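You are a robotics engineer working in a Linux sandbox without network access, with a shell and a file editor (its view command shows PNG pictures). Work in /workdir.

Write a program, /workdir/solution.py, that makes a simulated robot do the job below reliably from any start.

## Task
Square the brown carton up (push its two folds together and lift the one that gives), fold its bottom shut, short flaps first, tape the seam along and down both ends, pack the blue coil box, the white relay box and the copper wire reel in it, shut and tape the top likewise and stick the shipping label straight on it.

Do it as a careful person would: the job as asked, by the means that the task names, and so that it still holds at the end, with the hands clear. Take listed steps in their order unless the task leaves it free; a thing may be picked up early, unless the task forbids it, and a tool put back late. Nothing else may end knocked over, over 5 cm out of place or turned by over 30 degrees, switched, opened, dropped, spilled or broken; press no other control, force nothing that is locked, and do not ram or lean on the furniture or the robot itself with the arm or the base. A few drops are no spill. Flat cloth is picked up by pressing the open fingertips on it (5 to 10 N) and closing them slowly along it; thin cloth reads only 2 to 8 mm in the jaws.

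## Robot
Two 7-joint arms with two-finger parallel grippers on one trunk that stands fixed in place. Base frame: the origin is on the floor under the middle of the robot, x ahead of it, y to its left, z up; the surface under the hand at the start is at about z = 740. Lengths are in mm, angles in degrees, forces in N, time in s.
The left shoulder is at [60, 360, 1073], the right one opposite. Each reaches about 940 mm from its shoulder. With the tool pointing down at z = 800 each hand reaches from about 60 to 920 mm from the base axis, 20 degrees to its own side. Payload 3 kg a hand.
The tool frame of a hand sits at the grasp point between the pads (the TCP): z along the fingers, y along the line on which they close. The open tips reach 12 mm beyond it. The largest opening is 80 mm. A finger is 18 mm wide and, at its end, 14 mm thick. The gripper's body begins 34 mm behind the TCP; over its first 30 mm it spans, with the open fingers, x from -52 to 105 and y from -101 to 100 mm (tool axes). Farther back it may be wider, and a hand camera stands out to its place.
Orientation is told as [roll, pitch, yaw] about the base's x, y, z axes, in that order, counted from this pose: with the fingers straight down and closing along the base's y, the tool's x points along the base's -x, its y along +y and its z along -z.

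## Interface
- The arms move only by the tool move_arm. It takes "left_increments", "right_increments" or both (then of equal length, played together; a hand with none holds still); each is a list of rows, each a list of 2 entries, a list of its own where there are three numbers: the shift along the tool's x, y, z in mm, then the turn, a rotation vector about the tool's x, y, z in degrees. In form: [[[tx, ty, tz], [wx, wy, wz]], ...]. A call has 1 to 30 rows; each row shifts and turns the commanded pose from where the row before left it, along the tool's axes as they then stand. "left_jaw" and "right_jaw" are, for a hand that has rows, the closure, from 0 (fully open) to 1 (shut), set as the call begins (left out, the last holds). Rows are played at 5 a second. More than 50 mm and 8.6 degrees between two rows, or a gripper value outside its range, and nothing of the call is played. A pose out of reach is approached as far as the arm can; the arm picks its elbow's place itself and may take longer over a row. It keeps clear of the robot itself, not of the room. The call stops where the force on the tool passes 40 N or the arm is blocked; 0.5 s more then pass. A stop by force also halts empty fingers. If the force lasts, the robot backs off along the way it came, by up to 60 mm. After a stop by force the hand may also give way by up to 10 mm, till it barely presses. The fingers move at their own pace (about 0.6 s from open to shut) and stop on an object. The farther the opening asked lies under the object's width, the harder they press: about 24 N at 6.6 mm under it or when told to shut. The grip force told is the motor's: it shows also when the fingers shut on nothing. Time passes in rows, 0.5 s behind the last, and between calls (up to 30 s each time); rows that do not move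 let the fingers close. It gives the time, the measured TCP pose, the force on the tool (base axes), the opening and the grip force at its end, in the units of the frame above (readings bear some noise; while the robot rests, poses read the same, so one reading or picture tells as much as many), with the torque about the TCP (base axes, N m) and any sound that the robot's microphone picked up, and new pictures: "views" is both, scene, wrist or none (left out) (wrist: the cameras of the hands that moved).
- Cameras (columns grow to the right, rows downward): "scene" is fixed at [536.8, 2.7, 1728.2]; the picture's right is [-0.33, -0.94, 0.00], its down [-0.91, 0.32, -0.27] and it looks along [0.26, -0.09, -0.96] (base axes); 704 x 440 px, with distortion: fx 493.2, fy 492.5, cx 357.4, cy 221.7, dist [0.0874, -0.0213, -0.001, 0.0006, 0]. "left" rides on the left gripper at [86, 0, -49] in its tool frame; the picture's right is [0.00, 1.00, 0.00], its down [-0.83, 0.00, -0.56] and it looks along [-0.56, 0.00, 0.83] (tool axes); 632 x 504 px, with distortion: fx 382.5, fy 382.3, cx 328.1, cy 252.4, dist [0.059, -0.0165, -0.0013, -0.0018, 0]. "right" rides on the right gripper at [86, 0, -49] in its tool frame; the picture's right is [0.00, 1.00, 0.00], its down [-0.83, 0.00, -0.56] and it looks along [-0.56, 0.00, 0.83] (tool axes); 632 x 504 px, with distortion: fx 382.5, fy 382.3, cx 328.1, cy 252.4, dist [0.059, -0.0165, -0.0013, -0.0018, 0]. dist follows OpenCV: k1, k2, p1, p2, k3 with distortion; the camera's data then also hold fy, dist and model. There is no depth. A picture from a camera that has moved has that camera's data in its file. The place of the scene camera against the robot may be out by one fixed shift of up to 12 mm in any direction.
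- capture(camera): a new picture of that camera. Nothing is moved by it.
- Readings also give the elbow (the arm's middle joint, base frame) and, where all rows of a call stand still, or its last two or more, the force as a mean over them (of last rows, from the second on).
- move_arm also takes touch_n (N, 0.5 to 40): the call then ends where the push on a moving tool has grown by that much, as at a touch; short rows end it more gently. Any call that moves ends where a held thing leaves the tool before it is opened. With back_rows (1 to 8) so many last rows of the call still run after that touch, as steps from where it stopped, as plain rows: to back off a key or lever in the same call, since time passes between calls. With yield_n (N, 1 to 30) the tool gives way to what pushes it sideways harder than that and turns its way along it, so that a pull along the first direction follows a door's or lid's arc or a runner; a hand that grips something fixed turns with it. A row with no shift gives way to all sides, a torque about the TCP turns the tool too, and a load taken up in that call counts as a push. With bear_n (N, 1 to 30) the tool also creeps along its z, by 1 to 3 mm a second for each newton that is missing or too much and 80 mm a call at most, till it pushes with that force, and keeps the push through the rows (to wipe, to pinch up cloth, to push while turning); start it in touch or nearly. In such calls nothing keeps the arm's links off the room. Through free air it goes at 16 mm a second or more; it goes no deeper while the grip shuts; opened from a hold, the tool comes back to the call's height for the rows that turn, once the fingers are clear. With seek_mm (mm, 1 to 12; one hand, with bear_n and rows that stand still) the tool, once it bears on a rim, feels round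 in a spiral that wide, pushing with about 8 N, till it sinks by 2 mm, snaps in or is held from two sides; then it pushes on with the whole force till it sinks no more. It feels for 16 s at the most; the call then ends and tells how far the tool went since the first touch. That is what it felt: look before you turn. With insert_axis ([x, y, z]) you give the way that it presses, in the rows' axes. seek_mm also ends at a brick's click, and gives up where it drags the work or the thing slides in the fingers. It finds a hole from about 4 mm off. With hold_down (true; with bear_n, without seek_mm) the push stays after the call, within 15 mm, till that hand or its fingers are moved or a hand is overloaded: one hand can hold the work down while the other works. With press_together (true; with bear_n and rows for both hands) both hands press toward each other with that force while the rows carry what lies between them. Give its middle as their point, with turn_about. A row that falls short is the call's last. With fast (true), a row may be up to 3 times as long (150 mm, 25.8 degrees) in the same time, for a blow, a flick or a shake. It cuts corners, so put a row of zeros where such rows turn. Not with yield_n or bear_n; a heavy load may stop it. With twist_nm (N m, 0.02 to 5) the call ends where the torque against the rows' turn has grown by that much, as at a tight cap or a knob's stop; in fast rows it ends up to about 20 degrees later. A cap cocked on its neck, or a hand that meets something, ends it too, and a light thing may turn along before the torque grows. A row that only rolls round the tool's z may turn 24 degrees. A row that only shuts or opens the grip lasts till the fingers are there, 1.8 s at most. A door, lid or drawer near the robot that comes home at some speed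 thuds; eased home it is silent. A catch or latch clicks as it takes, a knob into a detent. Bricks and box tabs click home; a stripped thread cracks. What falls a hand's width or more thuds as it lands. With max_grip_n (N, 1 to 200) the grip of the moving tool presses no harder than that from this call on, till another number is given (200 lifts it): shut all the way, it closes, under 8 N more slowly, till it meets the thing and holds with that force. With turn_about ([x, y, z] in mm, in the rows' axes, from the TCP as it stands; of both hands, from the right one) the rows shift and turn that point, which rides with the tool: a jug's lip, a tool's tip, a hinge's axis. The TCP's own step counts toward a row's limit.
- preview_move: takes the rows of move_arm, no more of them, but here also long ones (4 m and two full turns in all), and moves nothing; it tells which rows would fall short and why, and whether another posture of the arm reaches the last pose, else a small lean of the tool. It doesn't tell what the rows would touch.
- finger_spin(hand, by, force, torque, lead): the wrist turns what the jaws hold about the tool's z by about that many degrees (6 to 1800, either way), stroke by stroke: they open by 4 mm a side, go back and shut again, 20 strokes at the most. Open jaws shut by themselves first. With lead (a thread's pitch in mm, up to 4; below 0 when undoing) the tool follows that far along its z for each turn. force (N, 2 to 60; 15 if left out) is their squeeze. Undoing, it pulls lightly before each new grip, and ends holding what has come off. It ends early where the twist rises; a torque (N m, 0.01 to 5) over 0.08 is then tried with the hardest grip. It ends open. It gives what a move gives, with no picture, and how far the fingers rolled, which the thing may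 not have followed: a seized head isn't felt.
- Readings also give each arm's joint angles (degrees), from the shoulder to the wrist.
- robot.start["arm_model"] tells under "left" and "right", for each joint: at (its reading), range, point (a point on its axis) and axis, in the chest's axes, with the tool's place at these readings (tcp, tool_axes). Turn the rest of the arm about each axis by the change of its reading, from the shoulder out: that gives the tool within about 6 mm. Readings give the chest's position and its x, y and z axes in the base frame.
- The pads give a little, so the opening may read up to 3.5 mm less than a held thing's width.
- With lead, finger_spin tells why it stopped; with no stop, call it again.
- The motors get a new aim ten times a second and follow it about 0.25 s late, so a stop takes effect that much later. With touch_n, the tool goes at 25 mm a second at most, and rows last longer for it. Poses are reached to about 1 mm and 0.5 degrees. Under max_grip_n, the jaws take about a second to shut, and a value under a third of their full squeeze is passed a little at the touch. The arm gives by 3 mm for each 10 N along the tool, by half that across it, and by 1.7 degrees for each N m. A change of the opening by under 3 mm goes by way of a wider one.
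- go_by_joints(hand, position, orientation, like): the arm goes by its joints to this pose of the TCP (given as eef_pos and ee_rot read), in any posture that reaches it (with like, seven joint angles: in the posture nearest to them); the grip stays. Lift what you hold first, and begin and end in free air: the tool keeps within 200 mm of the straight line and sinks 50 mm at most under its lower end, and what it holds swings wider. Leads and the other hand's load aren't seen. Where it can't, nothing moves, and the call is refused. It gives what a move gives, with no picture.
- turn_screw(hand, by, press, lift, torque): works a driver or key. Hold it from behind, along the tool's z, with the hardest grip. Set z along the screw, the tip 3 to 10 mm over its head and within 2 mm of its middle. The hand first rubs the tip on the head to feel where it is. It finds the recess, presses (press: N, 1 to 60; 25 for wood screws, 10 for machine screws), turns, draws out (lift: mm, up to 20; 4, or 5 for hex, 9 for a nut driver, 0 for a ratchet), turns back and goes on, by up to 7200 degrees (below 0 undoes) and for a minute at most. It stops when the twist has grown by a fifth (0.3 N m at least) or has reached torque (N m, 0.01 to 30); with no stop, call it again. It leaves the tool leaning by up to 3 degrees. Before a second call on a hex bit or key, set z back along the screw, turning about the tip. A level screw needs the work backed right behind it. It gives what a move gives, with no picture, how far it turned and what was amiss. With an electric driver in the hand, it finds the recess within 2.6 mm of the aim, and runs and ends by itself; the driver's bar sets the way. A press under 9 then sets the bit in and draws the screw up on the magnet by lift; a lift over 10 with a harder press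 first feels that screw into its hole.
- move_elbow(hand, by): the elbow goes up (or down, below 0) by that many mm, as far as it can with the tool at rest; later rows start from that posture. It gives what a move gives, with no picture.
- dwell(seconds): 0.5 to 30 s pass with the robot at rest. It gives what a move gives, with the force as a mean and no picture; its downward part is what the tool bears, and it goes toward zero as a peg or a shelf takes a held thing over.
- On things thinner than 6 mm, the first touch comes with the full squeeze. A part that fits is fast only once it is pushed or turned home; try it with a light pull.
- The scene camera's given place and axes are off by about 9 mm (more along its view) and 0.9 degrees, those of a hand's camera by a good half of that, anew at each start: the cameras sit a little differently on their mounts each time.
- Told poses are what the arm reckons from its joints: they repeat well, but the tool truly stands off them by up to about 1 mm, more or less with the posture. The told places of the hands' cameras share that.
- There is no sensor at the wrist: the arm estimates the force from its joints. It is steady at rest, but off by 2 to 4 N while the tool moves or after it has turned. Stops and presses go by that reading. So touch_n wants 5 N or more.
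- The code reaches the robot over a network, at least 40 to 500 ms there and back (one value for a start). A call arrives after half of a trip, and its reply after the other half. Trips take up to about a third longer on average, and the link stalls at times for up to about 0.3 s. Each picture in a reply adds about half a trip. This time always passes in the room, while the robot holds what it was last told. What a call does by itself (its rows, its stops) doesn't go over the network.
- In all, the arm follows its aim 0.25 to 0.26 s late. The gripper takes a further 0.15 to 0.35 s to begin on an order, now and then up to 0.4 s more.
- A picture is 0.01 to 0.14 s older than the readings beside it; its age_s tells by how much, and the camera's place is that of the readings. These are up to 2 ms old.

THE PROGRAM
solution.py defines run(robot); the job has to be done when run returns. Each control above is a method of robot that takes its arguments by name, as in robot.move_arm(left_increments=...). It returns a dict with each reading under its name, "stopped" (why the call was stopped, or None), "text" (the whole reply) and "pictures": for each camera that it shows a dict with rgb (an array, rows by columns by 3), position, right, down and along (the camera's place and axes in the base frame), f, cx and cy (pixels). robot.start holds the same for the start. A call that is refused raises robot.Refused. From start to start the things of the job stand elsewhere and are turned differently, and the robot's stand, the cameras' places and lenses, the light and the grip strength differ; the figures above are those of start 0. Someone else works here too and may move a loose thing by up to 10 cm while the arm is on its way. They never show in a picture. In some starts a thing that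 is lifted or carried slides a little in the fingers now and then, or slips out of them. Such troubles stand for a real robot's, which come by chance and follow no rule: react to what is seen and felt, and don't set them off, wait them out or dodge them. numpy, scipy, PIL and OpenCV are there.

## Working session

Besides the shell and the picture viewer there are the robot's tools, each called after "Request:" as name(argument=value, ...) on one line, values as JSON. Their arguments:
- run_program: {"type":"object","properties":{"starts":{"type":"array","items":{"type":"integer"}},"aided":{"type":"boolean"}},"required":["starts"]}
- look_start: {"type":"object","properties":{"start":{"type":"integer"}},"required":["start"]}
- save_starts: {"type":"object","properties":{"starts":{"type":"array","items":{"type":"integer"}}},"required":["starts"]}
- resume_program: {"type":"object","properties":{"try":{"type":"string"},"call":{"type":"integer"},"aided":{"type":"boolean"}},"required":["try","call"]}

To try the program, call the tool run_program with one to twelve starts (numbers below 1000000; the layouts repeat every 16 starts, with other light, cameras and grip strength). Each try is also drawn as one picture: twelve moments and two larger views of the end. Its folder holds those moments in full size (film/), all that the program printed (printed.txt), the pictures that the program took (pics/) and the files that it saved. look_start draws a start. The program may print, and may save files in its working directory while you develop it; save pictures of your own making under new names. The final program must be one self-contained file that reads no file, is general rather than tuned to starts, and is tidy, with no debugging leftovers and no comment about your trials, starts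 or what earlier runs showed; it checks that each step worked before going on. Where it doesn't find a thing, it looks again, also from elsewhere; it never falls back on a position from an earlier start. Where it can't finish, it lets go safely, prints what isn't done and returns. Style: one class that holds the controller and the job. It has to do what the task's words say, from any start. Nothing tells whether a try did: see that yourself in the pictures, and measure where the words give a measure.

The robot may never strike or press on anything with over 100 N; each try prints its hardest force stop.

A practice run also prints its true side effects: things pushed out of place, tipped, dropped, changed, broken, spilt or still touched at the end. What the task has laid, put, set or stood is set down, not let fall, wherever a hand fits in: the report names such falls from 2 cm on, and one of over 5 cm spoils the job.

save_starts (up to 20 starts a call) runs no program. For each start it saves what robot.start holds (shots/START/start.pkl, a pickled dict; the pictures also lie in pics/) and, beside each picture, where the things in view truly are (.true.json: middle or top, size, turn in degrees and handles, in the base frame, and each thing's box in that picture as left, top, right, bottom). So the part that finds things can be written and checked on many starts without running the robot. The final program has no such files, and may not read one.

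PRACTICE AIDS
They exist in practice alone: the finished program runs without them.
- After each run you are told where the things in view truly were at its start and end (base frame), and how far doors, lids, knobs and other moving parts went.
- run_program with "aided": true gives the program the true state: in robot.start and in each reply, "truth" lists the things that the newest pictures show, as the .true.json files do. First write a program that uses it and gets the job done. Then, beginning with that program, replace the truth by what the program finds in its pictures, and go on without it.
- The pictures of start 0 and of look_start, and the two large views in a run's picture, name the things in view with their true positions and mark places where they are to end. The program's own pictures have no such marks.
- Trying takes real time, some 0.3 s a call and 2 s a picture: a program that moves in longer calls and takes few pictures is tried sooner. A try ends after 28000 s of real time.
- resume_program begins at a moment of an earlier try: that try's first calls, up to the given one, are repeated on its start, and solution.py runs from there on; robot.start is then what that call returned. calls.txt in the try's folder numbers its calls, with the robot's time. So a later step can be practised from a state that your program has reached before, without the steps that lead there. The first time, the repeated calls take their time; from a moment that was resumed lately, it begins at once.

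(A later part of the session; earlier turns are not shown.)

```bash
cd /workdir && cat src/5_job.py | tail -n +331; cat src/9_tail.py
```

```text
            return outside_flap(hinge + 20 * axes(self.carton[2])[0], out, angle, 58 if angle < 50 else 50, 42, gap)

        self.travel(right=[shifted(at(first, 24), 70 * Z), at(first, 24)], jaws={"right": 40})
        self.move(right=[at(angle, -2 * (angle < 50)) for angle in (*np.arange(first, 88, 11), 92, 96)],
                  step=12, rest=2)
        self.carton[[NEAR, FAR, RIGHT]] = 90

    def astride_seam(self, angle, gap=0.0, up=0.0):
        """The left hand at the left flap's near end; once that is shut, on both long flaps."""
        hinge, w = self.hinges()[LEFT]
        s = axes(self.carton[2])[0]
        if angle < 0:
            point = hinge + w * (CARD * cos(angle) - FLAP * sin(angle) - 2) + Z * (FLAP * cos(angle) - 18)
        else:
            point = hinge + w * (CARD * cos(angle) - 58 * sin(angle)) + Z * (58 * cos(angle) + CARD * sin(angle))
        return at_tip(point + w * (gap - 22) - s * 85 + Z * up, leaning(-s, 45), x=9)

    def shut(self):
        """Fold the short flaps, then the long ones, and leave the left hand holding them down."""
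        if self.carton_now()[4:].min() > 25:
            self.fold_right_flap()
        else:
            self.open_out()
            self.unwind(*HANDS)
            self.fold_short_flaps()
            s, w = axes(self.carton[2])
            hold = at_tip(self.hinges()[LEFT][0] - 35 * w, frame(0.1 * s - 0.05 * w - Z, w))
            self.move(left=[shifted(hold, 85 * Z), shifted(hold, 50 * Z)], jaws={"left": 80})
            self.move(left=shifted(hold, -20 * Z), step=12)
            self.fold_right_flap()
            self.move(left=[shifted(hold, 15 * Z), shifted(hold, 70 * Z + 20 * w),
                            shifted(hold, 100 * Z + 60 * w - 60 * s)], views="both")
            if self.find_carton()[RIGHT] < 60:
                raise RuntimeError("the right flap isn't under the fingers")
        first = min(self.carton[LEFT], 80)
        self.travel(left=[self.astride_seam(first, 18, 70), self.astride_seam(first, 18, max(first / 4, 0))],
                    jaws={"left": 44})
        self.move(left=[*(self.astride_seam(angle) for angle in (*np.arange(first, 88, 11), 92, 98)),
                        self.astride_seam(98, 0, -5)], step=12, rest=2)
        self.move(right=[shifted(self.aim["right"], 50 * Z - 30 * axes(self.carton[2])[1]),
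                         self.lookout("right")], views="both")
        self.carton[LEFT] = 90
        if self.find_carton()[4:].min() < 60:
            raise RuntimeError("the flaps aren't shut")

    # ------------------------------------------------------------ taping

    def top(self):
        """The middle of the shut carton's upper face."""
        return vec(*self.carton[:2], MIDDLE[self.stance] + LONG_WALL + CARD / 2)

    def beyond_far_end(self):
        """Two poses that lead the gun, nose down, from the right to above the carton's far end."""
        above = [rolling(self.top(), self.carton[2], 138, 20, 90, pitch, 0) for pitch in (80, 88)]
        return [shifted(above[0], -150 * axes(self.carton[2])[1]), above[1]]

    def take_gun(self):
        def grasp(place):
            return on_table(place, 28.6), leaning(-axes(place[2])[0], 0)

        self.travel(right=(vec(560, -500, 1050), TOOL_DOWN))
        self.unwind("right")
        self.pick(GUN, "right", grasp, 60, 22.5)
        self.gun_home = self.gun_home or (self.places[GUN], self.aim["right"])
        self.rise("right", height=970)
        self.move(right=self.beyond_far_end(), step=30, degrees=6, views="wrist")

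    def put_gun_back(self):
        """Take the gun back over the carton, the way that it came, and lay it where it was."""
        place, pose = self.gun_home
        if self.aim["right"][1][2, 2] > -0.5:
            middle = shifted(rolling(self.top(), self.carton[2], 0, 100, 0, 70, 0), -90 * axes(self.carton[2])[1])
            self.move(right=[shifted(self.aim["right"], 40 * Z), middle, self.beyond_far_end()[0],
                             within_reach("right", shifted(pose, 230 * Z))], step=35, degrees=7)
        self.set_down("right", pose, 150)
        self.places[GUN], self.gun_home = place, None

    def roll_tape(self):
        """Run the gun up the far end, along the seam and down the near end, and cut the tape."""
        top, yaw, far, near = self.top(), self.carton[2], LONG + CARD, -LONG - CARD
        s, w = axes(yaw)
        offset, droop = self.gun_seat()

        def at(*point):
            position, rotation = rolling(top, yaw, *point)
            return position - rotation @ droop.T @ offset, rotation @ droop.T

        def roll(*points, sound="rip"):
            self.move(right=[at(*point) for point in points], step=8, degrees=4, rest=4)
            return sound in self.heard

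        def lay_tail(along, slope, pitch, first, *heights):
            """Roll over an end wall, pressing harder at each height till tape is heard to come off."""
            press = next((press for press in range(6, 31, 3) if roll((along, first, slope, pitch, press))), 0)
            for height in heights if press else ():
                any(roll((along, height, slope, pitch, press + more)) for more in (3, 6, 9))
            return press

        self.call("move_elbow", hand="right", by=150)
        self.move(right=[at(138, 0, 90, 88, 0), at(126, -46, 90, 85, 0)], step=20)
        if not lay_tail(far, 90, 85, -46, -30, -11):
            raise RuntimeError("the tape doesn't take on the far end")
        if not roll(*((far, 0, slope, 76 + slope / 10, 9) for slope in (90, 70, 45, 20, 0)),
                    (105, 0, 0, 75, 11), (60, 0, 0, 70, 11), (0, 0, 0, 65, 10)):
            raise RuntimeError("the tape doesn't run off the roll")
        pin = outside_flap(top - CARD * Z + SHORT * w - 20 * s, w, 90, 22, 32)
        self.move(left=[shifted(self.aim["left"], 37 * Z - 10 * s),
                        shifted(self.aim["left"], 52 * Z + 110 * w - 20 * s), shifted(pin, 40 * Z)],
                  jaws={"left": 40})
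        self.move(left=shifted(pin, -8 * Z), step=10)
        roll((-50, 0, 0, 55, 10), (-108, 0, 0, 46, 10))
        self.move(right=[at(near - 8, 8, 0, 40, 0), at(near - 20, 10, -90, 28, 0),
                         at(near - 10, -11, -90, 15, 0)], step=14, degrees=6)
        lay_tail(near, -90, 15, -11, -31, -47)
        roll((near, -45, -90, 20, 2), (near, -45, -90, 40, 2))
        for pitch in (45, 49, 53):
            if roll((near, -45, -90, pitch, 8), sound="snap"):
                break
        self.move(right=[at(-135, -45, -90, pitch, 0), at(-170, -40, -90, pitch, 0),
                         shifted(at(-168, 60, -90, 50, 0), -50 * w)], step=20)
        self.move(left=[shifted(pin, 50 * Z + 30 * w), self.lookout("left")])

    def taped(self):
        """Whether tape is seen along the whole seam and down both ends."""
        if self.carton_now()[4:].min() < 60:
            return False
        top, (s, w), end = self.top(), axes(self.carton[2]), LONG + CARD
        if self.tape_cover(top - 102 * s, s, 204, Z) < 0.9:
            return False
        self.travel(looking(top - 250 * s + 40 * w + 90 * Z, top - end * s - 20 * Z),
                    within_reach("right", looking(top + 220 * s - 90 * w + 90 * Z, top + end * s - 20 * Z)),
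                    views="wrist")
        tails = [self.tape_cover(top + side * end * s - 10 * Z, -Z, 28, side * s) for side in (1, -1)]
        self.rise(*HANDS, height=1050)
        return min(tails) > 0.8

    def seal(self):
        """Shut the flaps on top and tape them, unless that is seen to be done."""
        if self.taped():
            return
        self.shut()
        self.take_gun()
        self.roll_tape()
        self.put_gun_back()
        if not self.taped():
            raise RuntimeError("the tape doesn't cover the seam and both ends")

    # ------------------------------------------------------------ packing and labelling

    def pack(self, name):
        """Set one good on the carton's floor, with the hand turned so that it fits in."""
        self.open_out()
        self.park("right")
        thing = THINGS[name]
        if name not in self.places:
            self.find(name)
        self.arrange([name], placed(disc(90, 0), self.carton))
        grasp = self.packing_grasps(name, self.places[name])[0]
        self.pick(name, "left", lambda place: self.grasp_pose(name, place, grasp), grasp.opening, thing.size[1])
        lean, shift, _, (along, across, height), roll = thing.pack
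        s, w = axes(self.carton[2])
        pose = at_tip(on_table(self.carton, height) + s * along + w * across, turn(w, -roll) @ leaning(-w, lean))
        above = shifted(pose, (190 - height) * Z)
        self.rise("left", height=above[0][2])
        self.travel(left=[above, shifted(pose, 30 * Z)], step=35)
        self.move(left=pose, step=6, touch=14)
        self.grip("left", thing.size[1] + (22 if roll else 10))
        del self.held["left"], self.places[name]
        self.move(left=[shifted(pose, 20 * Z - 0.3 * roll * s), shifted(above, -roll * s)], step=20, views="both")
        lid = 0.7 * plate(*thing.size[:2], 0) + (thing.size[2] + 5) * Z
        middle = on_table(self.carton) + s * along + w * (across - shift)
        score, _ = self.search(lambda place: [("not card", [placed(lid, place)])], "any", middle[:2], 18,
                               [self.carton[2] + 90], [self.pictures["left"]], 3.0)
        if score < 0.5:
            raise RuntimeError(f"the {name} isn't seen in the carton")

    def pinching(self, place, back=0.0, up=0.0):
        """The left jaws above and below the label's free end."""
        ahead, left = axes(place[2])
        return at_tip(on_table(place, 74.6 + up) - ahead * (36 + back), frame(ahead - Z, left))

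    def take_label(self):
        """Pinch the label's free end and peel it off upward."""
        def room(shift):
            poses = [self.pinching(self.places[LABEL], back, up) for back, up in ((0, 0), (45, 0), (45, 60))]
            return clearance(hand_points(poses, 44), [self.carton_solid(self.carton + np.pad(shift, (0, 6)))])

        state = self.carton_now()
        w = axes(state[2])[1][:2]
        shift = next((-k * w for k in range(0, 100, 15) if room(-k * w) > 12), -100 * w)
        if shift.any():
            self.drag_carton(state[:3], state[:3] + vec(*shift, 0), self.top()[2] - TABLE)
            self.carton[:2] += shift
            self.view_carton()
        place = self.places[LABEL]
        ahead = axes(place[2])[0]
        self.travel(left=looking(on_table(place, 260) - 190 * ahead, on_table(place, 75)), views="wrist")
        self.look_again(LABEL, "left")
        place = self.places[LABEL]
        self.travel(left=[self.pinching(place, 45, 80), self.pinching(place, 45)], jaws={"left": 44})
        self.move(left=self.pinching(place), step=12)
        self.grip("left", 0)
        self.held["left"] = SimpleNamespace(name=LABEL, width=0)
        self.move(left=self.pinching(place, 0, 130), step=10, views="both")

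    def stick_label(self):
        """Lay the label on the left flap, free end first, pin it, let go and dab it down."""
        if "left" not in self.held:
            self.take_label()
        s, w = axes(self.carton[2])
        line = self.top() + 38 * w

        def laying(angle, up, back=0.0):
            return at_tip(line + s * (45 - 82 * cos(angle) - back) + Z * (82 * sin(angle) + up), frame(s - Z, w))

        def dabbing(along, up):
            return at_tip(line + s * along + Z * up, leaning(s, 20), x=9)

        self.travel(left=[laying(53, 50), laying(53, 8)], step=30)
        self.move(left=[laying(53, -2), laying(45, -2), laying(35, -2), laying(25, -2), laying(15, -1),
                        laying(9, 0)], step=8, views="both")
        self.travel(right=[dabbing(85, 110), dabbing(85, 20)], jaws={"right": 16})
        self.move(right=[dabbing(34, 12), dabbing(34, -4)], step=8, rest=1)
        self.move(left=laying(9, 6), jaws={"left": 14}, rest=4)
        del self.held["left"]
        self.move(left=[laying(9, 6, 15), laying(9, 6, 40)], step=6)
        self.move(left=shifted(laying(9, 90, 60), 130 * w))
        for along in (5, -20, -45):
            self.move(right=[dabbing(along + 25, 15), dabbing(along, 15), dabbing(along, -4)], step=10, rest=1)
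        self.move(right=[dabbing(-45, 30), dabbing(-45, 110)])
        if not self.labelled():
            raise RuntimeError("the label isn't seen straight on the top")

    def labelled(self):
        """Whether the whole label is seen on the carton's top, in line with the seam."""
        state = self.carton_now()
        pictures = list(self.pictures.values())

        def model(place):
            return [placed(plate(100, 64, self.top()[2] - TABLE), place)]

        score, place = self.search(lambda place: [("light", model(place))], "any", state[:2], 60,
                                   state[2] + np.arange(-20, 21, 5), pictures, 3.0)
        place, share, _ = self.refine(model, "not card", place, vec(10, 10, 6), pictures, (10, 5, 2))
        return score > 0.5 and share > 0.5 and abs(place[2] - state[2]) < 8

    # ------------------------------------------------------------ the job

    def steps(self):
        return [("find the things", self.survey),
                ("make room", self.make_room),
                ("square the carton up", self.square_up),
                ("stand it up", self.stand_up),
                ("shut and tape the bottom", self.seal),
                ("turn it over", self.turn_over),
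                *((f"pack the {name}", lambda name=name: self.pack(name)) for name in GOODS),
                ("shut and tape the top", self.seal),
                ("stick the label on", self.stick_label)]

    def attempt(self, title, step):
        for _ in range(8):
            try:
                step()
                return True
            except RuntimeError as trouble:
                print(f"Trying to {title}: {trouble}")
                self.let_go()
        return False

    def run(self):
        steps = self.steps()
        while steps and self.attempt(*steps[0]):
            steps.pop(0)
        self.attempt("take the hands away", lambda: self.park(*HANDS))
        print("Not done: " + "; ".join(title for title, _ in steps) if steps else "The job is done.")


def run(robot):
    CartonPacker(robot).run()
```

```bash
cd /workdir && cat src/3_vision.py
```

```text
    # ------------------------------------------------------------ pictures

    def develop(self, camera, shot):
        """An undistorted picture as warmth, redness and brightness against the table's grey."""
        lens = np.array([[shot["f"], 0, shot["cx"]], [0, shot.get("fy", shot["f"]), shot["cy"]],
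                         [0, 0, 1]])
        height, width = np.shape(shot["rgb"])[:2]
        maps = cv2.initUndistortRectifyMap(lens, vec(*shot.get("dist", [0] * 5)), None, lens,
                                           (width, height), cv2.CV_32FC1)
        rgb = cv2.remap(np.float32(shot["rgb"]), *maps, cv2.INTER_LINEAR)
        red, green, blue = cv2.split(np.log(cv2.GaussianBlur(rgb, (0, 0), 0.6) + 10))
        seen = np.uint8((maps[0] > 2) & (maps[0] < width - 3) & (maps[1] > 2) & (maps[1] < height - 3))
        picture = SimpleNamespace(
            camera=camera, lens=lens, seen=seen, eye=vec(*shot["position"]),
            axes=np.array([shot["right"], shot["down"], shot["along"]], float),
            colours=cv2.merge([red - blue, red - green, green]))
        self.hide_robot(picture)
        if camera not in self.grey:
            bench = block((600, 900), (-450, 300), (TABLE,), 10)
            colours, visible = self.sample(picture, bench[None])
            colours = colours[visible & (abs(colours[..., 0] + 0.05) < 0.25)]
            self.grey[camera] = np.median(colours[colours[:, 2] > np.percentile(colours[:, 2], 25)], axis=0)
        picture.colours -= self.grey[camera]
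        return picture

    def hide_robot(self, picture):
        """Mark what the robot's own hands and arms cover as unseen."""
        ball = np.array([unit(vec(*v)) for v in product((-1, 0, 1), repeat=3) if any(v)])
        for hand in HANDS:
            position, rotation = self.pose(hand)
            parts = [position + part @ rotation.T for part in hand_parts(self.opening(hand))]
            if hand == picture.camera:
                parts = parts[:4]
            else:
                joints = [position - 120 * rotation[:, 2], position - 220 * rotation[:, 2],
                          vec(*self.readings[hand + "_elbow"])]
                parts += [np.vstack([a + radius * ball, b + radius * ball])
                          for a, b, radius in zip(joints, joints[1:], (60, 105))]
            for part in parts:
                pixels, depth = self.project(picture, part)
                if (depth > 15).sum() > 2:
                    hull = cv2.convexHull(np.int32(pixels[depth > 15]))
                    cv2.fillConvexPoly(picture.seen, hull, 0)
                    cv2.polylines(picture.seen, [hull], True, 0, 30 if hand == picture.camera else 10)

    def camera_pose(self, picture, mount=None):
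        """The camera's place and axes, with the error of its mount taken out."""
        mount = self.mounts[picture.camera] if mount is None else mount
        return (picture.eye + mount[:3] @ picture.axes,
                cv2.Rodrigues(np.radians(mount[3:]))[0] @ picture.axes)

    def project(self, picture, points, mount=None):
        eye, view = self.camera_pose(picture, mount)
        rays = (points - eye) @ (picture.lens @ view).T
        return rays[..., :2] / np.maximum(rays[..., 2:], 1), rays[..., 2]

    def sample(self, picture, points, blur=0.0):
        """The colours at a grid of points, and whether each of them is in sight."""
        pixels = np.float32(self.project(picture, points)[0])
        colours = cv2.GaussianBlur(picture.colours, (0, 0), blur) if blur > 0.6 else picture.colours
        return (cv2.remap(colours, pixels, None, cv2.INTER_LINEAR),
                cv2.remap(picture.seen, pixels, None, cv2.INTER_NEAREST) > 0)

    def top_view(self, picture, middle, half, cell):
        """The picture on a level grid round a point: its tones, and which cells are seen."""
        scale = picture.lens[0, 0] / np.linalg.norm(middle - picture.eye)
        colours, seen = self.sample(picture, level_grid(middle, half, cell), 0.45 * cell * scale)
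        warmth, redness, brightness = cv2.split(colours)
        plain = ramp(abs(warmth), 0.4, 0.2)
        brightness -= np.clip(np.percentile(np.append(brightness[seen & (plain > 0.9)], 0), 62), -0.6, 0.3)

        def kernel(size):
            return cv2.getStructuringElement(cv2.MORPH_ELLIPSE, (int(size / cell) | 1,) * 2)

        blank = cv2.morphologyEx(brightness, cv2.MORPH_CLOSE, kernel(16))
        raised = blank - cv2.morphologyEx(blank, cv2.MORPH_OPEN, kernel(56))
        dark = plain * ramp(brightness, -0.3, -0.55)
        light = plain * ramp(blank, -0.45, -0.2)
        tones = {"card": ramp(warmth, 0.15, 0.4), "red": ramp(redness, 0.55, 0.8),
                 "blue": ramp(warmth, -0.2, -0.5), "dark": dark, "light": light,
                 "white": light * ramp(raised, 0.02, 0.12), "any": np.ones_like(dark),
                 "table": plain * ramp(blank, -0.7, -0.45) * ramp(raised, 0.2, 0.06),
                 "print": plain * ramp(cv2.blur(blank - brightness, (5, 5)), 0.03, 0.12)}
        tones.update({"not " + name: 1 - tone for name, tone in tones.items()})
        return tones, np.float32(seen)

    def search(self, zones, margin, middle, span, yaws, pictures, cell, taken=()):
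        """The place near the middle where a painted shape best fits the pictures, and its score.

        `zones(place)` gives the shape as a list of (tone, convex parts). It can't stand
        within the obstacles that are `taken`.
        """
        corners = np.vstack([part for _, parts in zones(vec(*middle, 0)) for part in parts])
        level = vec(*middle, np.median(corners[:, 2]))
        radius = int((np.linalg.norm(corners - level, axis=1).max() * 1.15 + 14) / cell)
        shifts = np.int32(np.broadcast_to(span, 2) / cell)
        views = [self.top_view(picture, level, shifts + radius, cell) for picture in pictures]
        free = distances(level_grid(vec(*middle, TABLE), shifts, cell), taken) > 12
        best = (-1.0, None)
        for yaw in yaws:
            shape = zones(vec(*middle, yaw))
            names = [margin] + [tone for tone, _ in shape]
            match, sight = np.zeros((2, len(names), *(2 * shifts + 1)), np.float32)
            for picture, (tones, seen) in zip(pictures, views):
                eye = self.camera_pose(picture)[0]
                canvas = np.zeros((2 * radius + 1,) * 2, np.uint8)
                for index, (_, parts) in enumerate(shape, 2):
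                    for part in parts:
                        flat = eye + (part - eye) * (eye[2] - level[2]) / (eye[2] - part[:, 2:])
                        hull = np.int32(((flat - level)[:, 1::-1] / cell + radius) * 16)
                        cv2.fillConvexPoly(canvas, cv2.convexHull(hull), index, shift=4)
                distance = cv2.distanceTransform(np.uint8(canvas == 0), cv2.DIST_L2, 3)
                canvas[(distance > 0) & (distance * cell < 14)] = 1
                for index, name in enumerate(names):
                    zone = np.float32(canvas == index + 1)
                    zone /= max(zone.sum(), 1)
                    match[index] += cv2.matchTemplate(tones[name] * seen, zone, cv2.TM_CCORR)
                    sight[index] += cv2.matchTemplate(seen, zone, cv2.TM_CCORR)
            score = np.prod((match + 0.01) / (sight + 0.03), axis=0) * (sight.min(axis=0) > 0.45) * free
            peak = np.unravel_index(score.argmax(), score.shape)
            if score[peak] > best[0]:
                best = (float(score[peak]), vec(*(middle + (peak - shifts) * cell), yaw))
        return best

    def edges(self, picture, parts, feature, leeway):
        """Where the picture shows the outline of these convex parts, within a leeway in mm.

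        Returns the number of outline points in sight and, for those found, how they mix
        two of the parts' corners, their pixels and their normals.
        """
        corners = np.vstack(list(parts))
        pixels, depth = self.project(picture, corners)
        if depth.min() < 15:
            return 0, None
        outline, pairs, first = np.zeros_like(picture.seen), [], 0
        for part in parts:
            own = np.float32(pixels[first:first + len(part)])
            hull = cv2.convexHull(own, returnPoints=False)[:, 0]
            cv2.fillConvexPoly(outline, np.int32(own[hull] * 16), 1, shift=4)
            pairs += zip(hull + first, np.roll(hull, -1) + first)
            first += len(part)
        pairs = np.array(pairs)
        sides = pixels[pairs[:, 1]] - pixels[pairs[:, 0]]
        lengths = np.linalg.norm(sides, axis=1)
        counts = np.clip(lengths / 6 + 0.8, 0, 80).astype(int)
        if not counts.any():
            return 0, None
        share = np.concatenate([(np.arange(n) + 0.5) / n for n in counts if n])[:, None]
        pairs, along = np.repeat(pairs, counts, 0), np.repeat(sides / (lengths[:, None] + 1e-9), counts, 0)
        normals = along[:, ::-1] * (1, -1)
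        spots, depth = self.project(picture, corners[pairs[:, 0]] * (1 - share) + corners[pairs[:, 1]] * share)
        width = max(2.0, leeway * picture.lens[0, 0] / np.median(depth))
        offsets = np.arange(-int(width) - 3, int(width) + 3.1, 0.5)
        lines = np.float32(spots[:, None] + normals[:, None] * offsets[:, None])
        beyond = cv2.remap(outline, lines, None, cv2.INTER_NEAREST)[:, (offsets > 2) & (offsets < 6)]
        usable = cv2.remap(picture.seen, lines, None, cv2.INTER_NEAREST).all(axis=1) & ~beyond.any(axis=1)
        weights, low, high, least = FEATURES[feature]
        profile = sum(cv2.remap(picture.colours, np.float32(lines + k * along[:, None]), None,
                                cv2.INTER_LINEAR) for k in (-1.5, 0, 1.5)) @ vec(*weights) / 3
        profile = cv2.GaussianBlur(np.clip(profile, low, high), (7, 1), 1.5)
        fall, offsets = profile[:, :-6] - profile[:, 6:], offsets[3:-3]
        peak = (fall * np.exp(-0.5 * (offsets / width) ** 2))[:, 3:-3].argmax(axis=1) + 3
        window = peak[:, None] + np.arange(-3, 4)
        near = np.take_along_axis(fall, window, axis=1)
        found = usable & (near[:, 3] > least)
        near = np.maximum(near - near[:, 3:4] / 2, 0) + 1e-9
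        spots = spots + normals * ((near * offsets[window]).sum(axis=1) / near.sum(axis=1))[:, None]
        return usable.sum(), (pairs[found], share[found], spots[found], normals[found])

    def misfit(self, picture, parts, found, mount=None):
        """How many pixels the parts' outline lies off the edges found."""
        pairs, share, spots, normals = found
        corners = np.vstack(list(parts))
        points = corners[pairs[:, 0]] * (1 - share) + corners[pairs[:, 1]] * share
        return ((self.project(picture, points, mount)[0] - spots) * normals).sum(axis=1)

    def refine(self, model, feature, guess, spread, pictures, leeways=(6, 3)):
        """Fit a model's outline to the pictures.

        Returns its parameters, the share of its outline that fits, and the edges found.
        """
        state, share, finds = guess, 0.0, []
        for leeway in leeways:
            looks = [(picture, *self.edges(picture, model(state), feature, leeway)) for picture in pictures]
            finds = [(picture, found) for picture, _, found in looks if found and len(found[0])]
            if not finds:
                return guess, 0.0, []

            def residuals(state):
                parts = model(state)
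                return np.concatenate([self.misfit(picture, parts, found) for picture, found in finds])

            state = solve(residuals, state, guess, spread, 0.5 + leeway / 5)
            share = (abs(residuals(state)) < 2.5).sum() / (sum(count for _, count, _ in looks) + 5)
        return state, share, finds

    # ------------------------------------------------------------ finding things

    def spot(self, name, pictures, near=None, span=125):
        """A thing's place and the edges that show it, near a place or anywhere; else None."""
        thing = THINGS[name]

        def zones(place):
            return [(tone, [placed(area, place)]) for tone, area in thing.zones]

        def model(place):
            return [placed(part, place) for part in thing.parts]

        yaws = np.arange(0, thing.period, 10)
        if near is None:
            score, place = self.search(zones, thing.round, vec(760, -120), (220, 660), yaws, pictures, 3.0,
                                       self.solids(*(other for other in self.places if other != name)))
        else:
            score, place = self.search(zones, thing.round, near[:2], span, yaws + near[2], pictures, 3.0)
        if score < 0.1:
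            return None
        yaws = place[2] + (np.arange(-8, 9, 2) if thing.period > 1 else np.zeros(1))
        score, place = self.search(zones, thing.round, place[:2], 12, yaws, pictures, 1.5)
        spread = vec(10, 10, 6 if thing.period > 1 else 0.01)
        place, share, finds = self.refine(model, thing.feature, place, spread, pictures, (4, 2))
        if score < 0.2 or share < 0.4:
            return None
        place[2] = wrap(place[2], 0, thing.period)
        return SimpleNamespace(place=place, model=model, finds=finds, score=score, share=share)

    def spot_carton(self, pictures, guess, span=125, swing=15):
        """The carton's state near a guess, in its present stance, and the edges that show it."""
        stance = self.stance

        def model(state):
            return carton_plates(state, stance)

        def zones(place):
            return [("card", model(vec(*place, *guess[3:])))]

        yaws = guess[2] + np.arange(-swing, swing + 1, 5)
        score, place = self.search(zones, "not card", guess[:2], span, yaws, pictures, 5.0)
        state = vec(*place, *guess[3:])
        if stance == "lying":
            spread = vec(15, 15, 5, 8, 0.1, 0.1, 0.1, 0.1)
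            state = self.scan(state, [3], range(2, 136, 7), pictures)
        else:
            spread = vec(15, 15, 5, 3, 10, 10, 10, 10)
            state[:4] = self.refine(model, "card", state, spread, pictures, (10,))[0][:4]
            state = self.scan(state, (FAR, LEFT, NEAR, RIGHT), range(-75, 91, 15), pictures)
        state, share, finds = self.refine(model, "card", state, spread, pictures, (14, 7, 4))
        return SimpleNamespace(place=state, model=model, finds=finds, score=score, share=share)

    def scan(self, state, indices, angles, pictures):
        """Set each of these angles of the carton so that it best covers the card in sight."""
        cards = [cv2.resize((ramp(picture.colours[..., 0], 0.15, 0.4) - 0.5) * picture.seen, None,
                            fx=1 / 3, fy=1 / 3, interpolation=cv2.INTER_AREA) for picture in pictures]

        def cover(index, angle):
            trial = state.copy()
            trial[index] = angle
            plates, total = carton_plates(trial, self.stance), 0.0
            for picture, card in zip(pictures, cards):
                pixels, depth = self.project(picture, plates)
                if depth.min() > 15:
                    outline = np.zeros(card.shape, np.uint8)
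                    for plate_pixels in np.int32((pixels - 1) / 3 * 16):
                        cv2.fillConvexPoly(outline, cv2.convexHull(plate_pixels), 1, shift=4)
                    total += card[outline > 0].sum() * (3 * depth.mean() / picture.lens[0, 0]) ** 2
            return total - 14 * abs(angle - state[index])

        state = state.copy()
        for index in indices:
            state[index] = max([state[index], *angles], key=lambda angle: cover(index, angle))
        return state

    def find_carton(self):
        """Update the carton's state from the newest pictures; if need be, search more widely."""
        sight = self.spot_carton(list(self.pictures.values()), self.carton)
        if sight.share < 0.7:
            for camera in ("scene", *HANDS):
                if camera not in self.pictures:
                    self.call("capture", camera=camera)
            shapes = ([(angle, 0, 0, 0, 0) for angle in (2, 25, 50, 78)] if self.stance == "lying" else
                      [(90, short, long, short, long) for short, long in
                       ((0, 0), (0, -60), (-60, -60), (65, -60), (65, 40), (90, 90))])
            for shape in (self.carton[3:], *shapes):
                other = self.spot_carton(list(self.pictures.values()), vec(*self.carton[:3], *shape), 200, 35)
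                sight = max(sight, other, key=lambda sight: sight.share)
                if sight.share > 0.7:
                    break
        if sight.share < 0.55:
            raise RuntimeError(f"the carton isn't seen {self.stance}")
        self.carton = sight.place
        return self.carton

    def view_carton(self, jaws=None):
        """Look at the carton from both sides and from above, with both hands off it."""
        self.travel(self.lookout("left"), self.lookout("right"), jaws=jaws, views="both")
        return self.find_carton()

    def carton_now(self):
        """The carton's state from the newest pictures if all cameras have just seen it, or a new view."""
        at_lookout = all(np.linalg.norm(self.aim[hand][0] - self.lookout(hand)[0]) < 10 for hand in HANDS)
        return self.find_carton() if at_lookout and len(self.pictures) == 3 else self.view_carton()

    def gun_seat(self):
        """How the gun has shifted and drooped in the right jaws, from that hand's newest picture."""
        position, rotation = self.pose("right")

        def model(state):
            spin = turn(Y, state[3]) @ turn(Z, state[4])
            return [position + (part @ spin.T + state[:3]) @ rotation.T for part in HELD_GUN]

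        fits = [self.refine(model, "card", vec(along, 0, 0, 3, 0), vec(10, 1, 10, 6, 3),
                            [self.pictures["right"]], (9, 5, 2)) for along in (0, -9, -18)]
        (along, _, deeper, droop, _), share, _ = max(fits, key=lambda fit: fit[1])
        if share < 0.45 or abs(along) > 9 or abs(deeper) > 8 or abs(droop) > 13:
            raise RuntimeError("the gun doesn't sit well in the jaws")
        return deeper * Z, turn(Y, droop)

    def tape_cover(self, start, along, length, normal):
        """The share of a line on the carton that the newest pictures show under tape."""
        across = np.arange(-60, 61, 4)
        grid = (start + np.arange(0, length, 4)[:, None, None] * along
                + across[:, None] * axes(self.carton[2])[1])
        taped, shown = np.zeros((2, len(grid)), bool)
        for picture in self.pictures.values():
            colours, seen = self.sample(picture, grid)
            bare, middle = seen & (abs(across) > 42), abs(across) < 5
            if bare.any() and unit(picture.eye - grid.mean(axis=(0, 1))) @ normal > 0.2:
                tape = seen & (colours[..., 0] > np.median(colours[bare, 0]) + 0.15)
                taped |= tape[:, middle].all(axis=1)
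                shown |= seen[:, middle].all(axis=1)
        return taped.sum() / max(shown.sum(), 0.6 * len(grid))

    def find(self, name):
        """Find a thing anywhere on the table: from above, then from several sides."""
        hands = [hand for hand in HANDS if hand not in self.held and self.aim[hand][0][2] > 950]
        if "scene" not in self.pictures or any(abs(self.aim[hand][0][1]) < 500 for hand in hands):
            self.park(*hands)
        sight = self.spot(name, [self.pictures["scene"]])
        for hand, y, heading in (("left", 200, 0), ("right", -480, 0), ("right", -200, 0),
                                 ("left", 320, -60), ("right", -560, 50)):
            if sight is None and hand in hands:
                self.travel(**{hand: (vec(560, y, 1060), leaning(-axes(heading)[0], 0))}, views="wrist")
                sight = self.spot(name, [self.pictures[hand]])
                self.park(hand)
        if sight is None:
            raise RuntimeError(f"the {name} isn't seen")
        self.places[name] = sight.place

    def survey(self):
        """Find everything, and calibrate all cameras on what they see in common."""
        self.park(*HANDS)
        scene = self.pictures["scene"]
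        flat = vec(720, -150, 0, 2, 0, 0, 0, 0)
        self.carton = self.spot_carton([scene], flat, 300, 45).place
        if self.spot_carton([scene], self.carton, 30, 5).share < 0.5:
            raise RuntimeError("the flat carton isn't seen")
        self.carton[3] = flat[3]
        for name in (LABEL, GUN, *GOODS):
            self.find(name)
        pictures = [scene]
        middle = np.clip(self.carton[1] - 75, -330, -130)
        for left, right in (((560, middle + 340, 0), (560, middle, 0)),
                            ((660, middle + 330, -75), (690, middle - 190, 75)),
                            ((560, middle + 480, -30), (620, middle + 100, -40))):
            self.travel(*[(vec(x, y, 1000), leaning(-axes(heading)[0], 0))
                          for x, y, heading in (left, right)], views="wrist")
            pictures += self.pictures.values()
        self.calibrate(pictures)
        self.map_table(pictures)

    def calibrate(self, pictures):
        """Solve for the errors of the camera mounts together with the places of all things."""
        for span in (45, 9):
            names, sights = ["carton", *THINGS], []
            for picture, (index, name) in product(pictures, enumerate(names)):
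                sight = (self.spot(name, [picture], self.places[name], span) if index
                         else self.spot_carton([picture], self.carton, span, 0))
                if sight and sight.finds and sight.share > 0.5:
                    start = self.places[name] if index else self.carton
                    period = THINGS[name].period if index else 360
                    flip = wrap(start[2], sight.place[2], period) - start[2]
                    sights.append((picture, index, sight, vec(*start[:2], start[2] + flip, *start[3:])))
            cameras = list(self.mounts)

            def residuals(x):
                mounts, shifts = dict(zip(cameras, x[:18].reshape(3, 6))), x[18:].reshape(-1, 3)
                return np.concatenate([
                    self.misfit(picture, sight.model(start + np.pad(shifts[index], (0, len(start) - 3))),
                                sight.finds[0][1], mounts[picture.camera])
                    for picture, index, sight, start in sights])

            spread = np.concatenate([[8, 8, 10, .6, .6, .6], [3, 3, 4, .35, .35, .35] * 2,
                                     *[[50, 50, 1e-3 if name == REEL else 10] for name in names]])
            x = np.concatenate([*self.mounts.values(), np.zeros(3 * len(names))])
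            for noise in (20, 3, 0.8):
                x = solve(residuals, x, 0 * x, spread, noise)
            self.mounts = dict(zip(cameras, x[:18].reshape(3, 6)))
            self.carton[:3] += x[18:21]
            for name, shift in zip(THINGS, x[21:].reshape(-1, 3)):
                self.places[name] = self.places[name] + shift

    def map_table(self, pictures):
        """Find the table's near and left edges, and what stands on it besides the job's things."""
        grid = level_grid(vec(740, -100, TABLE), (70, 190), 4.0)
        samples = [self.sample(picture, grid) for picture in pictures]
        brightness = np.array([np.where(seen, colours[..., 2], np.nan) for colours, seen in samples])

        def edge(strips):
            step = ramp(strips[..., 2:] - strips[..., :-2], 0.05, 0.2)
            return (np.nansum(step, axis=(0, 1)) / (np.isfinite(step).sum(axis=(0, 1)) + 40)).argmax() + 1

        near = edge(brightness[:, :55, 80:290].transpose(0, 2, 1))
        left = -1 - edge(brightness[:, near:, :260:-1])
        self.table = grid[near, 0, :2], grid[-1, left, :2]
        scene, (colours, seen) = pictures[0], samples[0]
        known = np.zeros_like(scene.seen)
        for part in (*carton_plates(self.carton, "lying"),
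                     *(placed(solid, self.places[name]) for name in THINGS for solid in THINGS[name].solids)):
            cv2.fillConvexPoly(known, cv2.convexHull(np.int32(self.project(scene, part)[0])), 1)
        known = cv2.remap(known, np.float32(self.project(scene, grid)[0]), None, cv2.INTER_NEAREST)
        odd = (seen & (cv2.dilate(known, np.ones((7, 7))) == 0)
               & ((abs(colours[..., 0]) > 0.35) | (colours[..., 2] < -0.75)))
        count, regions = cv2.connectedComponents(
            cv2.morphologyEx(np.uint8(odd[near + 2:, :left - 1]), cv2.MORPH_OPEN, np.ones((3, 3))))
        self.clutter = [prism(grid[near + 2:, :left - 1][regions == k] + 35 * Z) for k in range(1, count)]
```

```bash
cd /workdir && cat src/4_plan.py; cat dry.py
```

```text
    # ------------------------------------------------------------ planning

    def solids(self, *names):
        return [prism(placed(solid, self.places[name])) for name in names for solid in THINGS[name].solids]

    def obstacles(self, *but):
        """All that stands on the table, except the carton and the things named."""
        return self.clutter + self.solids(*(name for name in self.places if name not in but))

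    def carton_solid(self, state=None, stance=None):
        state = self.carton if state is None else state
        return prism(carton_plates(state, stance or self.stance).reshape(-1, 3))

    def tumble_room(self, tumble, start, end):
        """The points that the hands sweep in a turn of the carton, and their spare reach."""
        pairs = [tumbling(tumble, start, end, progress, 0, press)
                 for progress, press in ((0, -18), (0.5, 0), (1, -18))]
        spare = min(spare_reach(hand, pose) for pair in pairs for hand, pose in zip(HANDS, pair))
        return hand_points([pose for pair in pairs for pose in pair], 44), spare

    def opening_room(self, site):
        """The points that carton and hands sweep from here until it stands, and the spare reach."""
        flat = block((-128, 128), (-262, 112), (0,), 20)
        overfolded = block((-128, 128), (0,), (0, 106), 20) @ np.array([X, Y, Y + Z]) + 112 * Y
        left = [at_left_fold(site, 0, 12, 1), at_left_fold(site, 24, 20, 8), at_left_fold(site, 24, 45, 12)]
        right = [at_right_fold(site, 0, -12, 6), astride_fold(site, 133, 0)]
        hands, spare = self.tumble_room(STAND_UP, site, turning_place(site))
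        points = [placed(flat, self.carton[:3] + (site - self.carton[:3]) * k) for k in (0.25, 0.5, 0.75, 1)]
        points += [placed(overfolded, site), hand_points(left + right, 56), hands]
        return np.vstack(points), min(spare, *(spare_reach("left", pose) for pose in left),
                                      *(spare_reach("right", pose) for pose in right))

    def working_room(self):
        """The points that carton and hands sweep low over the table once it stands."""
        turning = turning_place(self.site)
        footprints = [placed(disc(radius, 0), place) for radius in (50, 100, 145) for place in (WORK, turning)]
        return np.vstack([*footprints, *(self.tumble_room(tumble, turning, turning)[0]
                                         for tumble in (ONTO_END, ONTO_BOTTOM))])

    def choose_site(self):
        """Where to open the carton: in reach, clear of what stays, and with few goods in the way."""
        fixed, goods = self.obstacles(*GOODS), [self.solids(name) for name in GOODS]

        def cost(site):
            points, spare = self.opening_room(site)
            return (30 * max(0, 20 - clearance(points[points[:, 2] < TABLE + 60], fixed))
                    + 30 * max(0, 20 - spare) + 60 * sum(clearance(points, good) < 15 for good in goods)
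                    + abs(site - vec(680, -150, 5)) @ vec(0.8, 0.2, 2))

        sites = product(np.arange(self.table[0][0] + 70, 711, 20), range(-260, 1, 15), (0, 8, 16))
        return min((vec(*site) for site in sites), key=cost)

    def grasp_pose(self, name, place, grasp):
        ahead = axes(wrap(place[2], grasp.heading, THINGS[name].period))[0]
        height = THINGS[name].size[2] - grasp.depth
        return at_tip(on_table(place, height) + ahead * grasp.shift, leaning(-ahead, grasp.lean))

    def grasp_room(self, name, place, grasp, obstacles):
        """The room that a hand has on its way to a grasp; negative if it can't get there."""
        pose = self.grasp_pose(name, place, grasp)
        poses = [pose, shifted(pose, -50 * pose[1][:, 2]), shifted(pose, -HOVER * pose[1][:, 2]),
                 shifted(pose, 60 * Z)]
        return hand_room(grasp.hand, poses, grasp.opening, obstacles)

    def grasps(self, name, place, ways, obstacles):
        """The possible grasps of these ways (hand, lean, shift, depth), the best first."""
        headings = range(0, 360, 15) if name == REEL else (place[2], place[2] + 180)
        rated = []
        for (hand, lean, shift, depth), heading in product(ways, headings):
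            grasp = SimpleNamespace(hand=hand, lean=lean, shift=shift, depth=depth, heading=heading,
                                    opening=THINGS[name].size[1] + 22)
            room = self.grasp_room(name, place, grasp, obstacles)
            if room > 4:
                roll = wrist_roll(hand, self.grasp_pose(name, place, grasp))
                rated.append((min(room, 15) - abs(lean) / 3 - abs(roll + 45) / 30
                              - 10 * (hand == "right"), grasp))
        return [grasp for _, grasp in sorted(rated, key=lambda pair: -pair[0])]

    def packing_obstacles(self, name):
        """What will stand round a good when its turn comes to be packed."""
        open_carton = (self.carton_solid() if self.stance == "upright"
                       else self.carton_solid(vec(*WORK, 90, -62, -62, -62, -62), "upright"))
        return self.obstacles(*GOODS[:GOODS.index(name) + 1]) + [open_carton]

    def packing_grasps(self, name, place, obstacles=None):
        return self.grasps(name, place, [("left", *THINGS[name].pack[:3])],
                           obstacles or self.packing_obstacles(name))

    def moving_grasps(self, name, place, obstacles, hands=HANDS):
        near_end = (THINGS[name].size[0] / 2 - 20) * (name != REEL)
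        ways = [(hand, lean, shift, 14) for hand in hands
                for lean, shift in ((0, 0), (-15, 0), (-30, 0), (-35, near_end), (-50, 1.25 * near_end))]
        return self.grasps(name, place, ways, obstacles)

    def free_room(self, name, places, obstacles):
        """How far a good at each of these places keeps from all else; negative if off the table."""
        outline = block(*((-size / 2, size / 2) for size in THINGS[name].size[:2]), (0,), 15)
        points = np.array([placed(outline, place) for place in places])
        on_it = ((points[..., :2] > self.table[0] + 18) & (points[..., :2] < self.table[1] - 18))
        return np.where(on_it.all(axis=(1, 2)), distances(points, obstacles).min(axis=1), -1)

    def settled(self, name, place, keep_free, later, margin=0):
        """Whether a good stands out of the way on the left; given what stands `later`, fit to pack."""
        if clearance(keep_free, [prism(placed(THINGS[name].solids[0], place))]) < 12 + margin:
            return False
        return place[1] > 60 if later is None else any(
            self.grasp_room(name, place, grasp, later) > 3 + margin
            for grasp in self.packing_grasps(name, place, later))

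    def plan_shift(self, name, keep_free, anchor, to_pack, beyond=-60):
        """A spot, and the grasps here and there, that bring a good on toward packing, or None.

        The spot is out of the way, fit for packing if that is asked, and as near to the anchor as can be;
        or else it is one where the left hand can take over.
        """
        start, thing = self.places[name], THINGS[name]
        obstacles, later = self.obstacles(name) + [self.carton_solid()], self.packing_obstacles(name)
        grasps = self.moving_grasps(name, start, obstacles)
        kinds = [next(grasp for grasp in grasps if (grasp.hand, grasp.lean) == kind)
                 for kind in dict.fromkeys((grasp.hand, grasp.lean) for grasp in grasps)]
        if not grasps:
            return None
        spots = [vec(*spot) for spot in product(range(600, 860, 15), np.arange(beyond, 400, 15),
                                                range(0, thing.period, 30))]
        spots.sort(key=lambda spot: np.linalg.norm(spot[:2] - anchor)
                   + abs(wrap(spot[2] - start[2], 0, thing.period)) / 6)
        rooms = self.free_room(name, spots, obstacles) if spots else []

        def for_good(spot):
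            return self.settled(name, spot, keep_free, later if to_pack else None, 6)

        def for_now(spot):
            return (all(grasp.hand == "right" for grasp in grasps)
                    and self.moving_grasps(name, spot, obstacles, ["left"]))

        for suits, options, (least, most) in product(
                (for_good, for_now), (kinds[:2], kinds[2:]), ((30, np.inf), (14, 30))):
            for spot in (spot for spot, room in zip(spots, rooms)
                         if options and least < room <= most and suits(spot)):
                turns = range(0, 360, 15) if name == REEL else (spot[2], spot[2] + 180)
                for grasp in options:
                    for heading in sorted(turns, key=lambda heading: abs(wrap(heading - grasp.heading))):
                        setting = SimpleNamespace(**{**vars(grasp), "heading": heading})
                        if self.grasp_room(name, spot, setting, obstacles) > 9:
                            return spot, grasp, setting
        return None

    def nudging(self, name, place, hand, lean, roll):
        """Shut fingertips on top of a good; the hand leans toward its shoulder."""
        ahead = axes(azimuth(on_table(place) - shoulder(hand)))[0]
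        rotation = leaning(ahead, -lean) @ turn(Z, -HANDS[hand] * roll)
        position = at_tip(on_table(place, THINGS[name].size[2]), rotation)[0]
        return position + Z * (abs(rotation[2, :2]) @ (9, 14)), rotation

    def plan_nudge(self, name):
        """A near place to slide a good to, where it can be gripped, and the hand's way; or None."""
        start, obstacles = self.places[name], self.obstacles(name) + [self.carton_solid()]
        if self.moving_grasps(name, start, obstacles):
            return None
        least = min(8, self.free_room(name, [start], obstacles)[0] - 2)
        for distance, heading in product((40, 60, 80, 110), range(0, 360, 20)):
            way = [start + axes(heading)[0] * distance * share for share in (0, 0.25, 0.5, 0.75, 1)]
            if (self.free_room(name, way, obstacles).min() > least
                    and all(self.moving_grasps(name, place, obstacles) for place in way[-2:])):
                for lean, hand, roll in product((0, 20, 35, 45), HANDS, (180, 90, 270, 45, 20, 0)):
                    poses = [self.nudging(name, place, hand, lean, roll) for place in way[::2]]
                    if hand_room(hand, poses, 4, obstacles) > 3:
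                        return way[-1], (hand, lean, roll)
        return None

    def plan_move(self, names, keep_free, anchor, to_pack):
        """The next move for one of these goods, or for another one in their way; or None."""
        names = sorted(names, key=lambda name: np.linalg.norm(self.places[name][:2] - anchor))
        for name in names:
            if plan := self.plan_shift(name, keep_free, anchor, name in to_pack):
                return self.shift_good, name, *plan
        for name in names:
            if plan := self.plan_nudge(name):
                return self.nudge_good, name, *plan
        for name in (name for name in GOODS if name in self.places and name not in names):
            if plan := self.plan_shift(name, keep_free, anchor, name in to_pack, self.places[name][1] + 25):
                return self.shift_good, name, *plan
        return None

    def plan_moves(self, goods, keep_free):
        """The shortest sequence found that settles these goods; if need be, only the first fit to pack."""
        real, best = self.places, None
        for to_pack, anchor in product((goods, goods[:1]), ((660, 270), (600, 400), (780, 220), (600, 200))):
            self.places, moves = dict(real), []
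            while len(moves) < (4 + 4 * (len(to_pack) == 1) if best is None else len(best) - 1) + 1:
                names = [name for name in goods if not self.settled(
                    name, self.places[name], keep_free, self.packing_obstacles(name) if name in to_pack else None)]
                move = names and self.plan_move(names, keep_free, anchor, to_pack)
                if not move:
                    best = best if names else moves
                    break
                moves.append(move)
                self.places[move[1]] = move[2]
            if best is not None and (len(best) < 3 or anchor == (600, 200)):
                break
        self.places = real
        if best is None:
            raise RuntimeError("there is no room to arrange the goods")
        return best

from pdraw import *
import traceback,collections,rec
from scipy.spatial import cKDTree
class Dry(CartonPacker):
    def pose(s,h): return s.aim[h] if hasattr(s,'aim') else super().pose(h)
    def force(s,h): return vec(0,20*HANDS[h],20)
    def opening(s,h): return s.jaw[h]
    def call(s,c,**k): return {'stopped':None}
    def unwind(s,*h): pass
    def look_again(s,n,h,t=0): pass
    def find(s,n): pass
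    def find_carton(s): return s.carton
    def taped(s): s.tp=not getattr(s,"tp",True); s.view_carton(); return s.tp
    def gun_seat(s): return 0*Z,np.eye(3)
    def search(s,*a): return 1,None
    def labelled(s): return True
    def squeeze(s,y): return 10
    def grip(s,h,o): s.jaw[h]=o or s.w; return s.jaw[h]
    def pick(s,n,h,p,o,w): s.w=w; super().pick(n,h,p,o,w); s.w=3
    def move(s,left=None,right=None,jaws=None,**k):
        s.jaw.update(jaws or {}); P={h:[p] if isinstance(p,tuple) else list(p) for h,p in(('left',left),('right',right)) if p is not None}
        f=[f for f in traceback.extract_stack() if f.filename=='<string>' and f.name not in('move','travel','rise','grip','roll')][-1]; w='%s:%d'%(f.name,f.lineno)
        for i in range(max(map(len,P.values()))):
            a=dict(s.aim)
            for h in P: s.aim[h]=P[h][min(i,len(P[h])-1)]
            for t in(.25,.5,.75,1):
                now={h:(a[h][0]+(s.aim[h][0]-a[h][0])*t,a[h][1]@Rotation.from_rotvec(Rotation.from_matrix(a[h][1].T@s.aim[h][1]).as_rotvec()*t).as_matrix()) for h in HANDS}
                pts={h:hand_points([now[h]],round(s.jaw[h])) for h in HANDS}
                for h in P:
                    s.rec(w,h[0]+' reach',spare_reach(h,now[h])); s.rec(w,h[0]+' feeder',clearance(pts[h],s.solids(LABEL)) if LABEL in s.places else 99); s.rec(w,h[0]+' table',pts[h][:,2].min()-TABLE+8)
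                    s.rec(w,h[0]+' goods',clearance(pts[h],s.solids(*[g for g in GOODS if g in s.places])+s.clutter)+(50 if f.name in('pick','set_down','pack') else 0))
                    if 'right' not in s.held: s.rec(w,h[0]+' gun',clearance(pts[h],s.solids(GUN))+(50 if f.name in('pick','set_down') else 0))
                s.rec(w,'hands',cKDTree(pts['left']).query(pts['right'])[0].min()-5)
        s.heard="rip snap"; s.pictures={"left":0}; s.readings["right_wrist_torque"]=[.3,.6,0]; return False
    def rec(s,w,k,v): s.R[w,k]=min(s.R.get((w,k),999),v)
def dry(L,lim=12):
    j0=layout(L); j=Dry(j0.robot); vars(j).update(vars(j0)); j.R={}; j.jaw={'left':80,'right':80}; j.w=3; j.park(*HANDS); j.make_room()
    j.carton[:3]=j.site; j.view_carton(); j.pop_open(j.site); j.view_carton(); j.overfold(j.site,21); j.carton[3]=80
    j.stand_up(); j.seal(); j.turn_over()
    for n in GOODS: j.pack(n)
    j.seal(); j.stick_label()
    return {k:round(v) for k,v in j.R.items() if v<lim}
if __name__=='__main__':
    A=collections.defaultdict(dict)
    for a in sys.argv[1:]:
        if '=' in a: exec(a); continue
        try:
            for k,v in dry(int(a)).items(): A[k][a]=v
        except RuntimeError as e: print(a,e)
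    for k,v in A.items(): print(*k,*(['%s:%d'%x for x in v.items()] if len(set(v.values()))>1 or len(v)<3 else ['all',*set(v.values())]))
```

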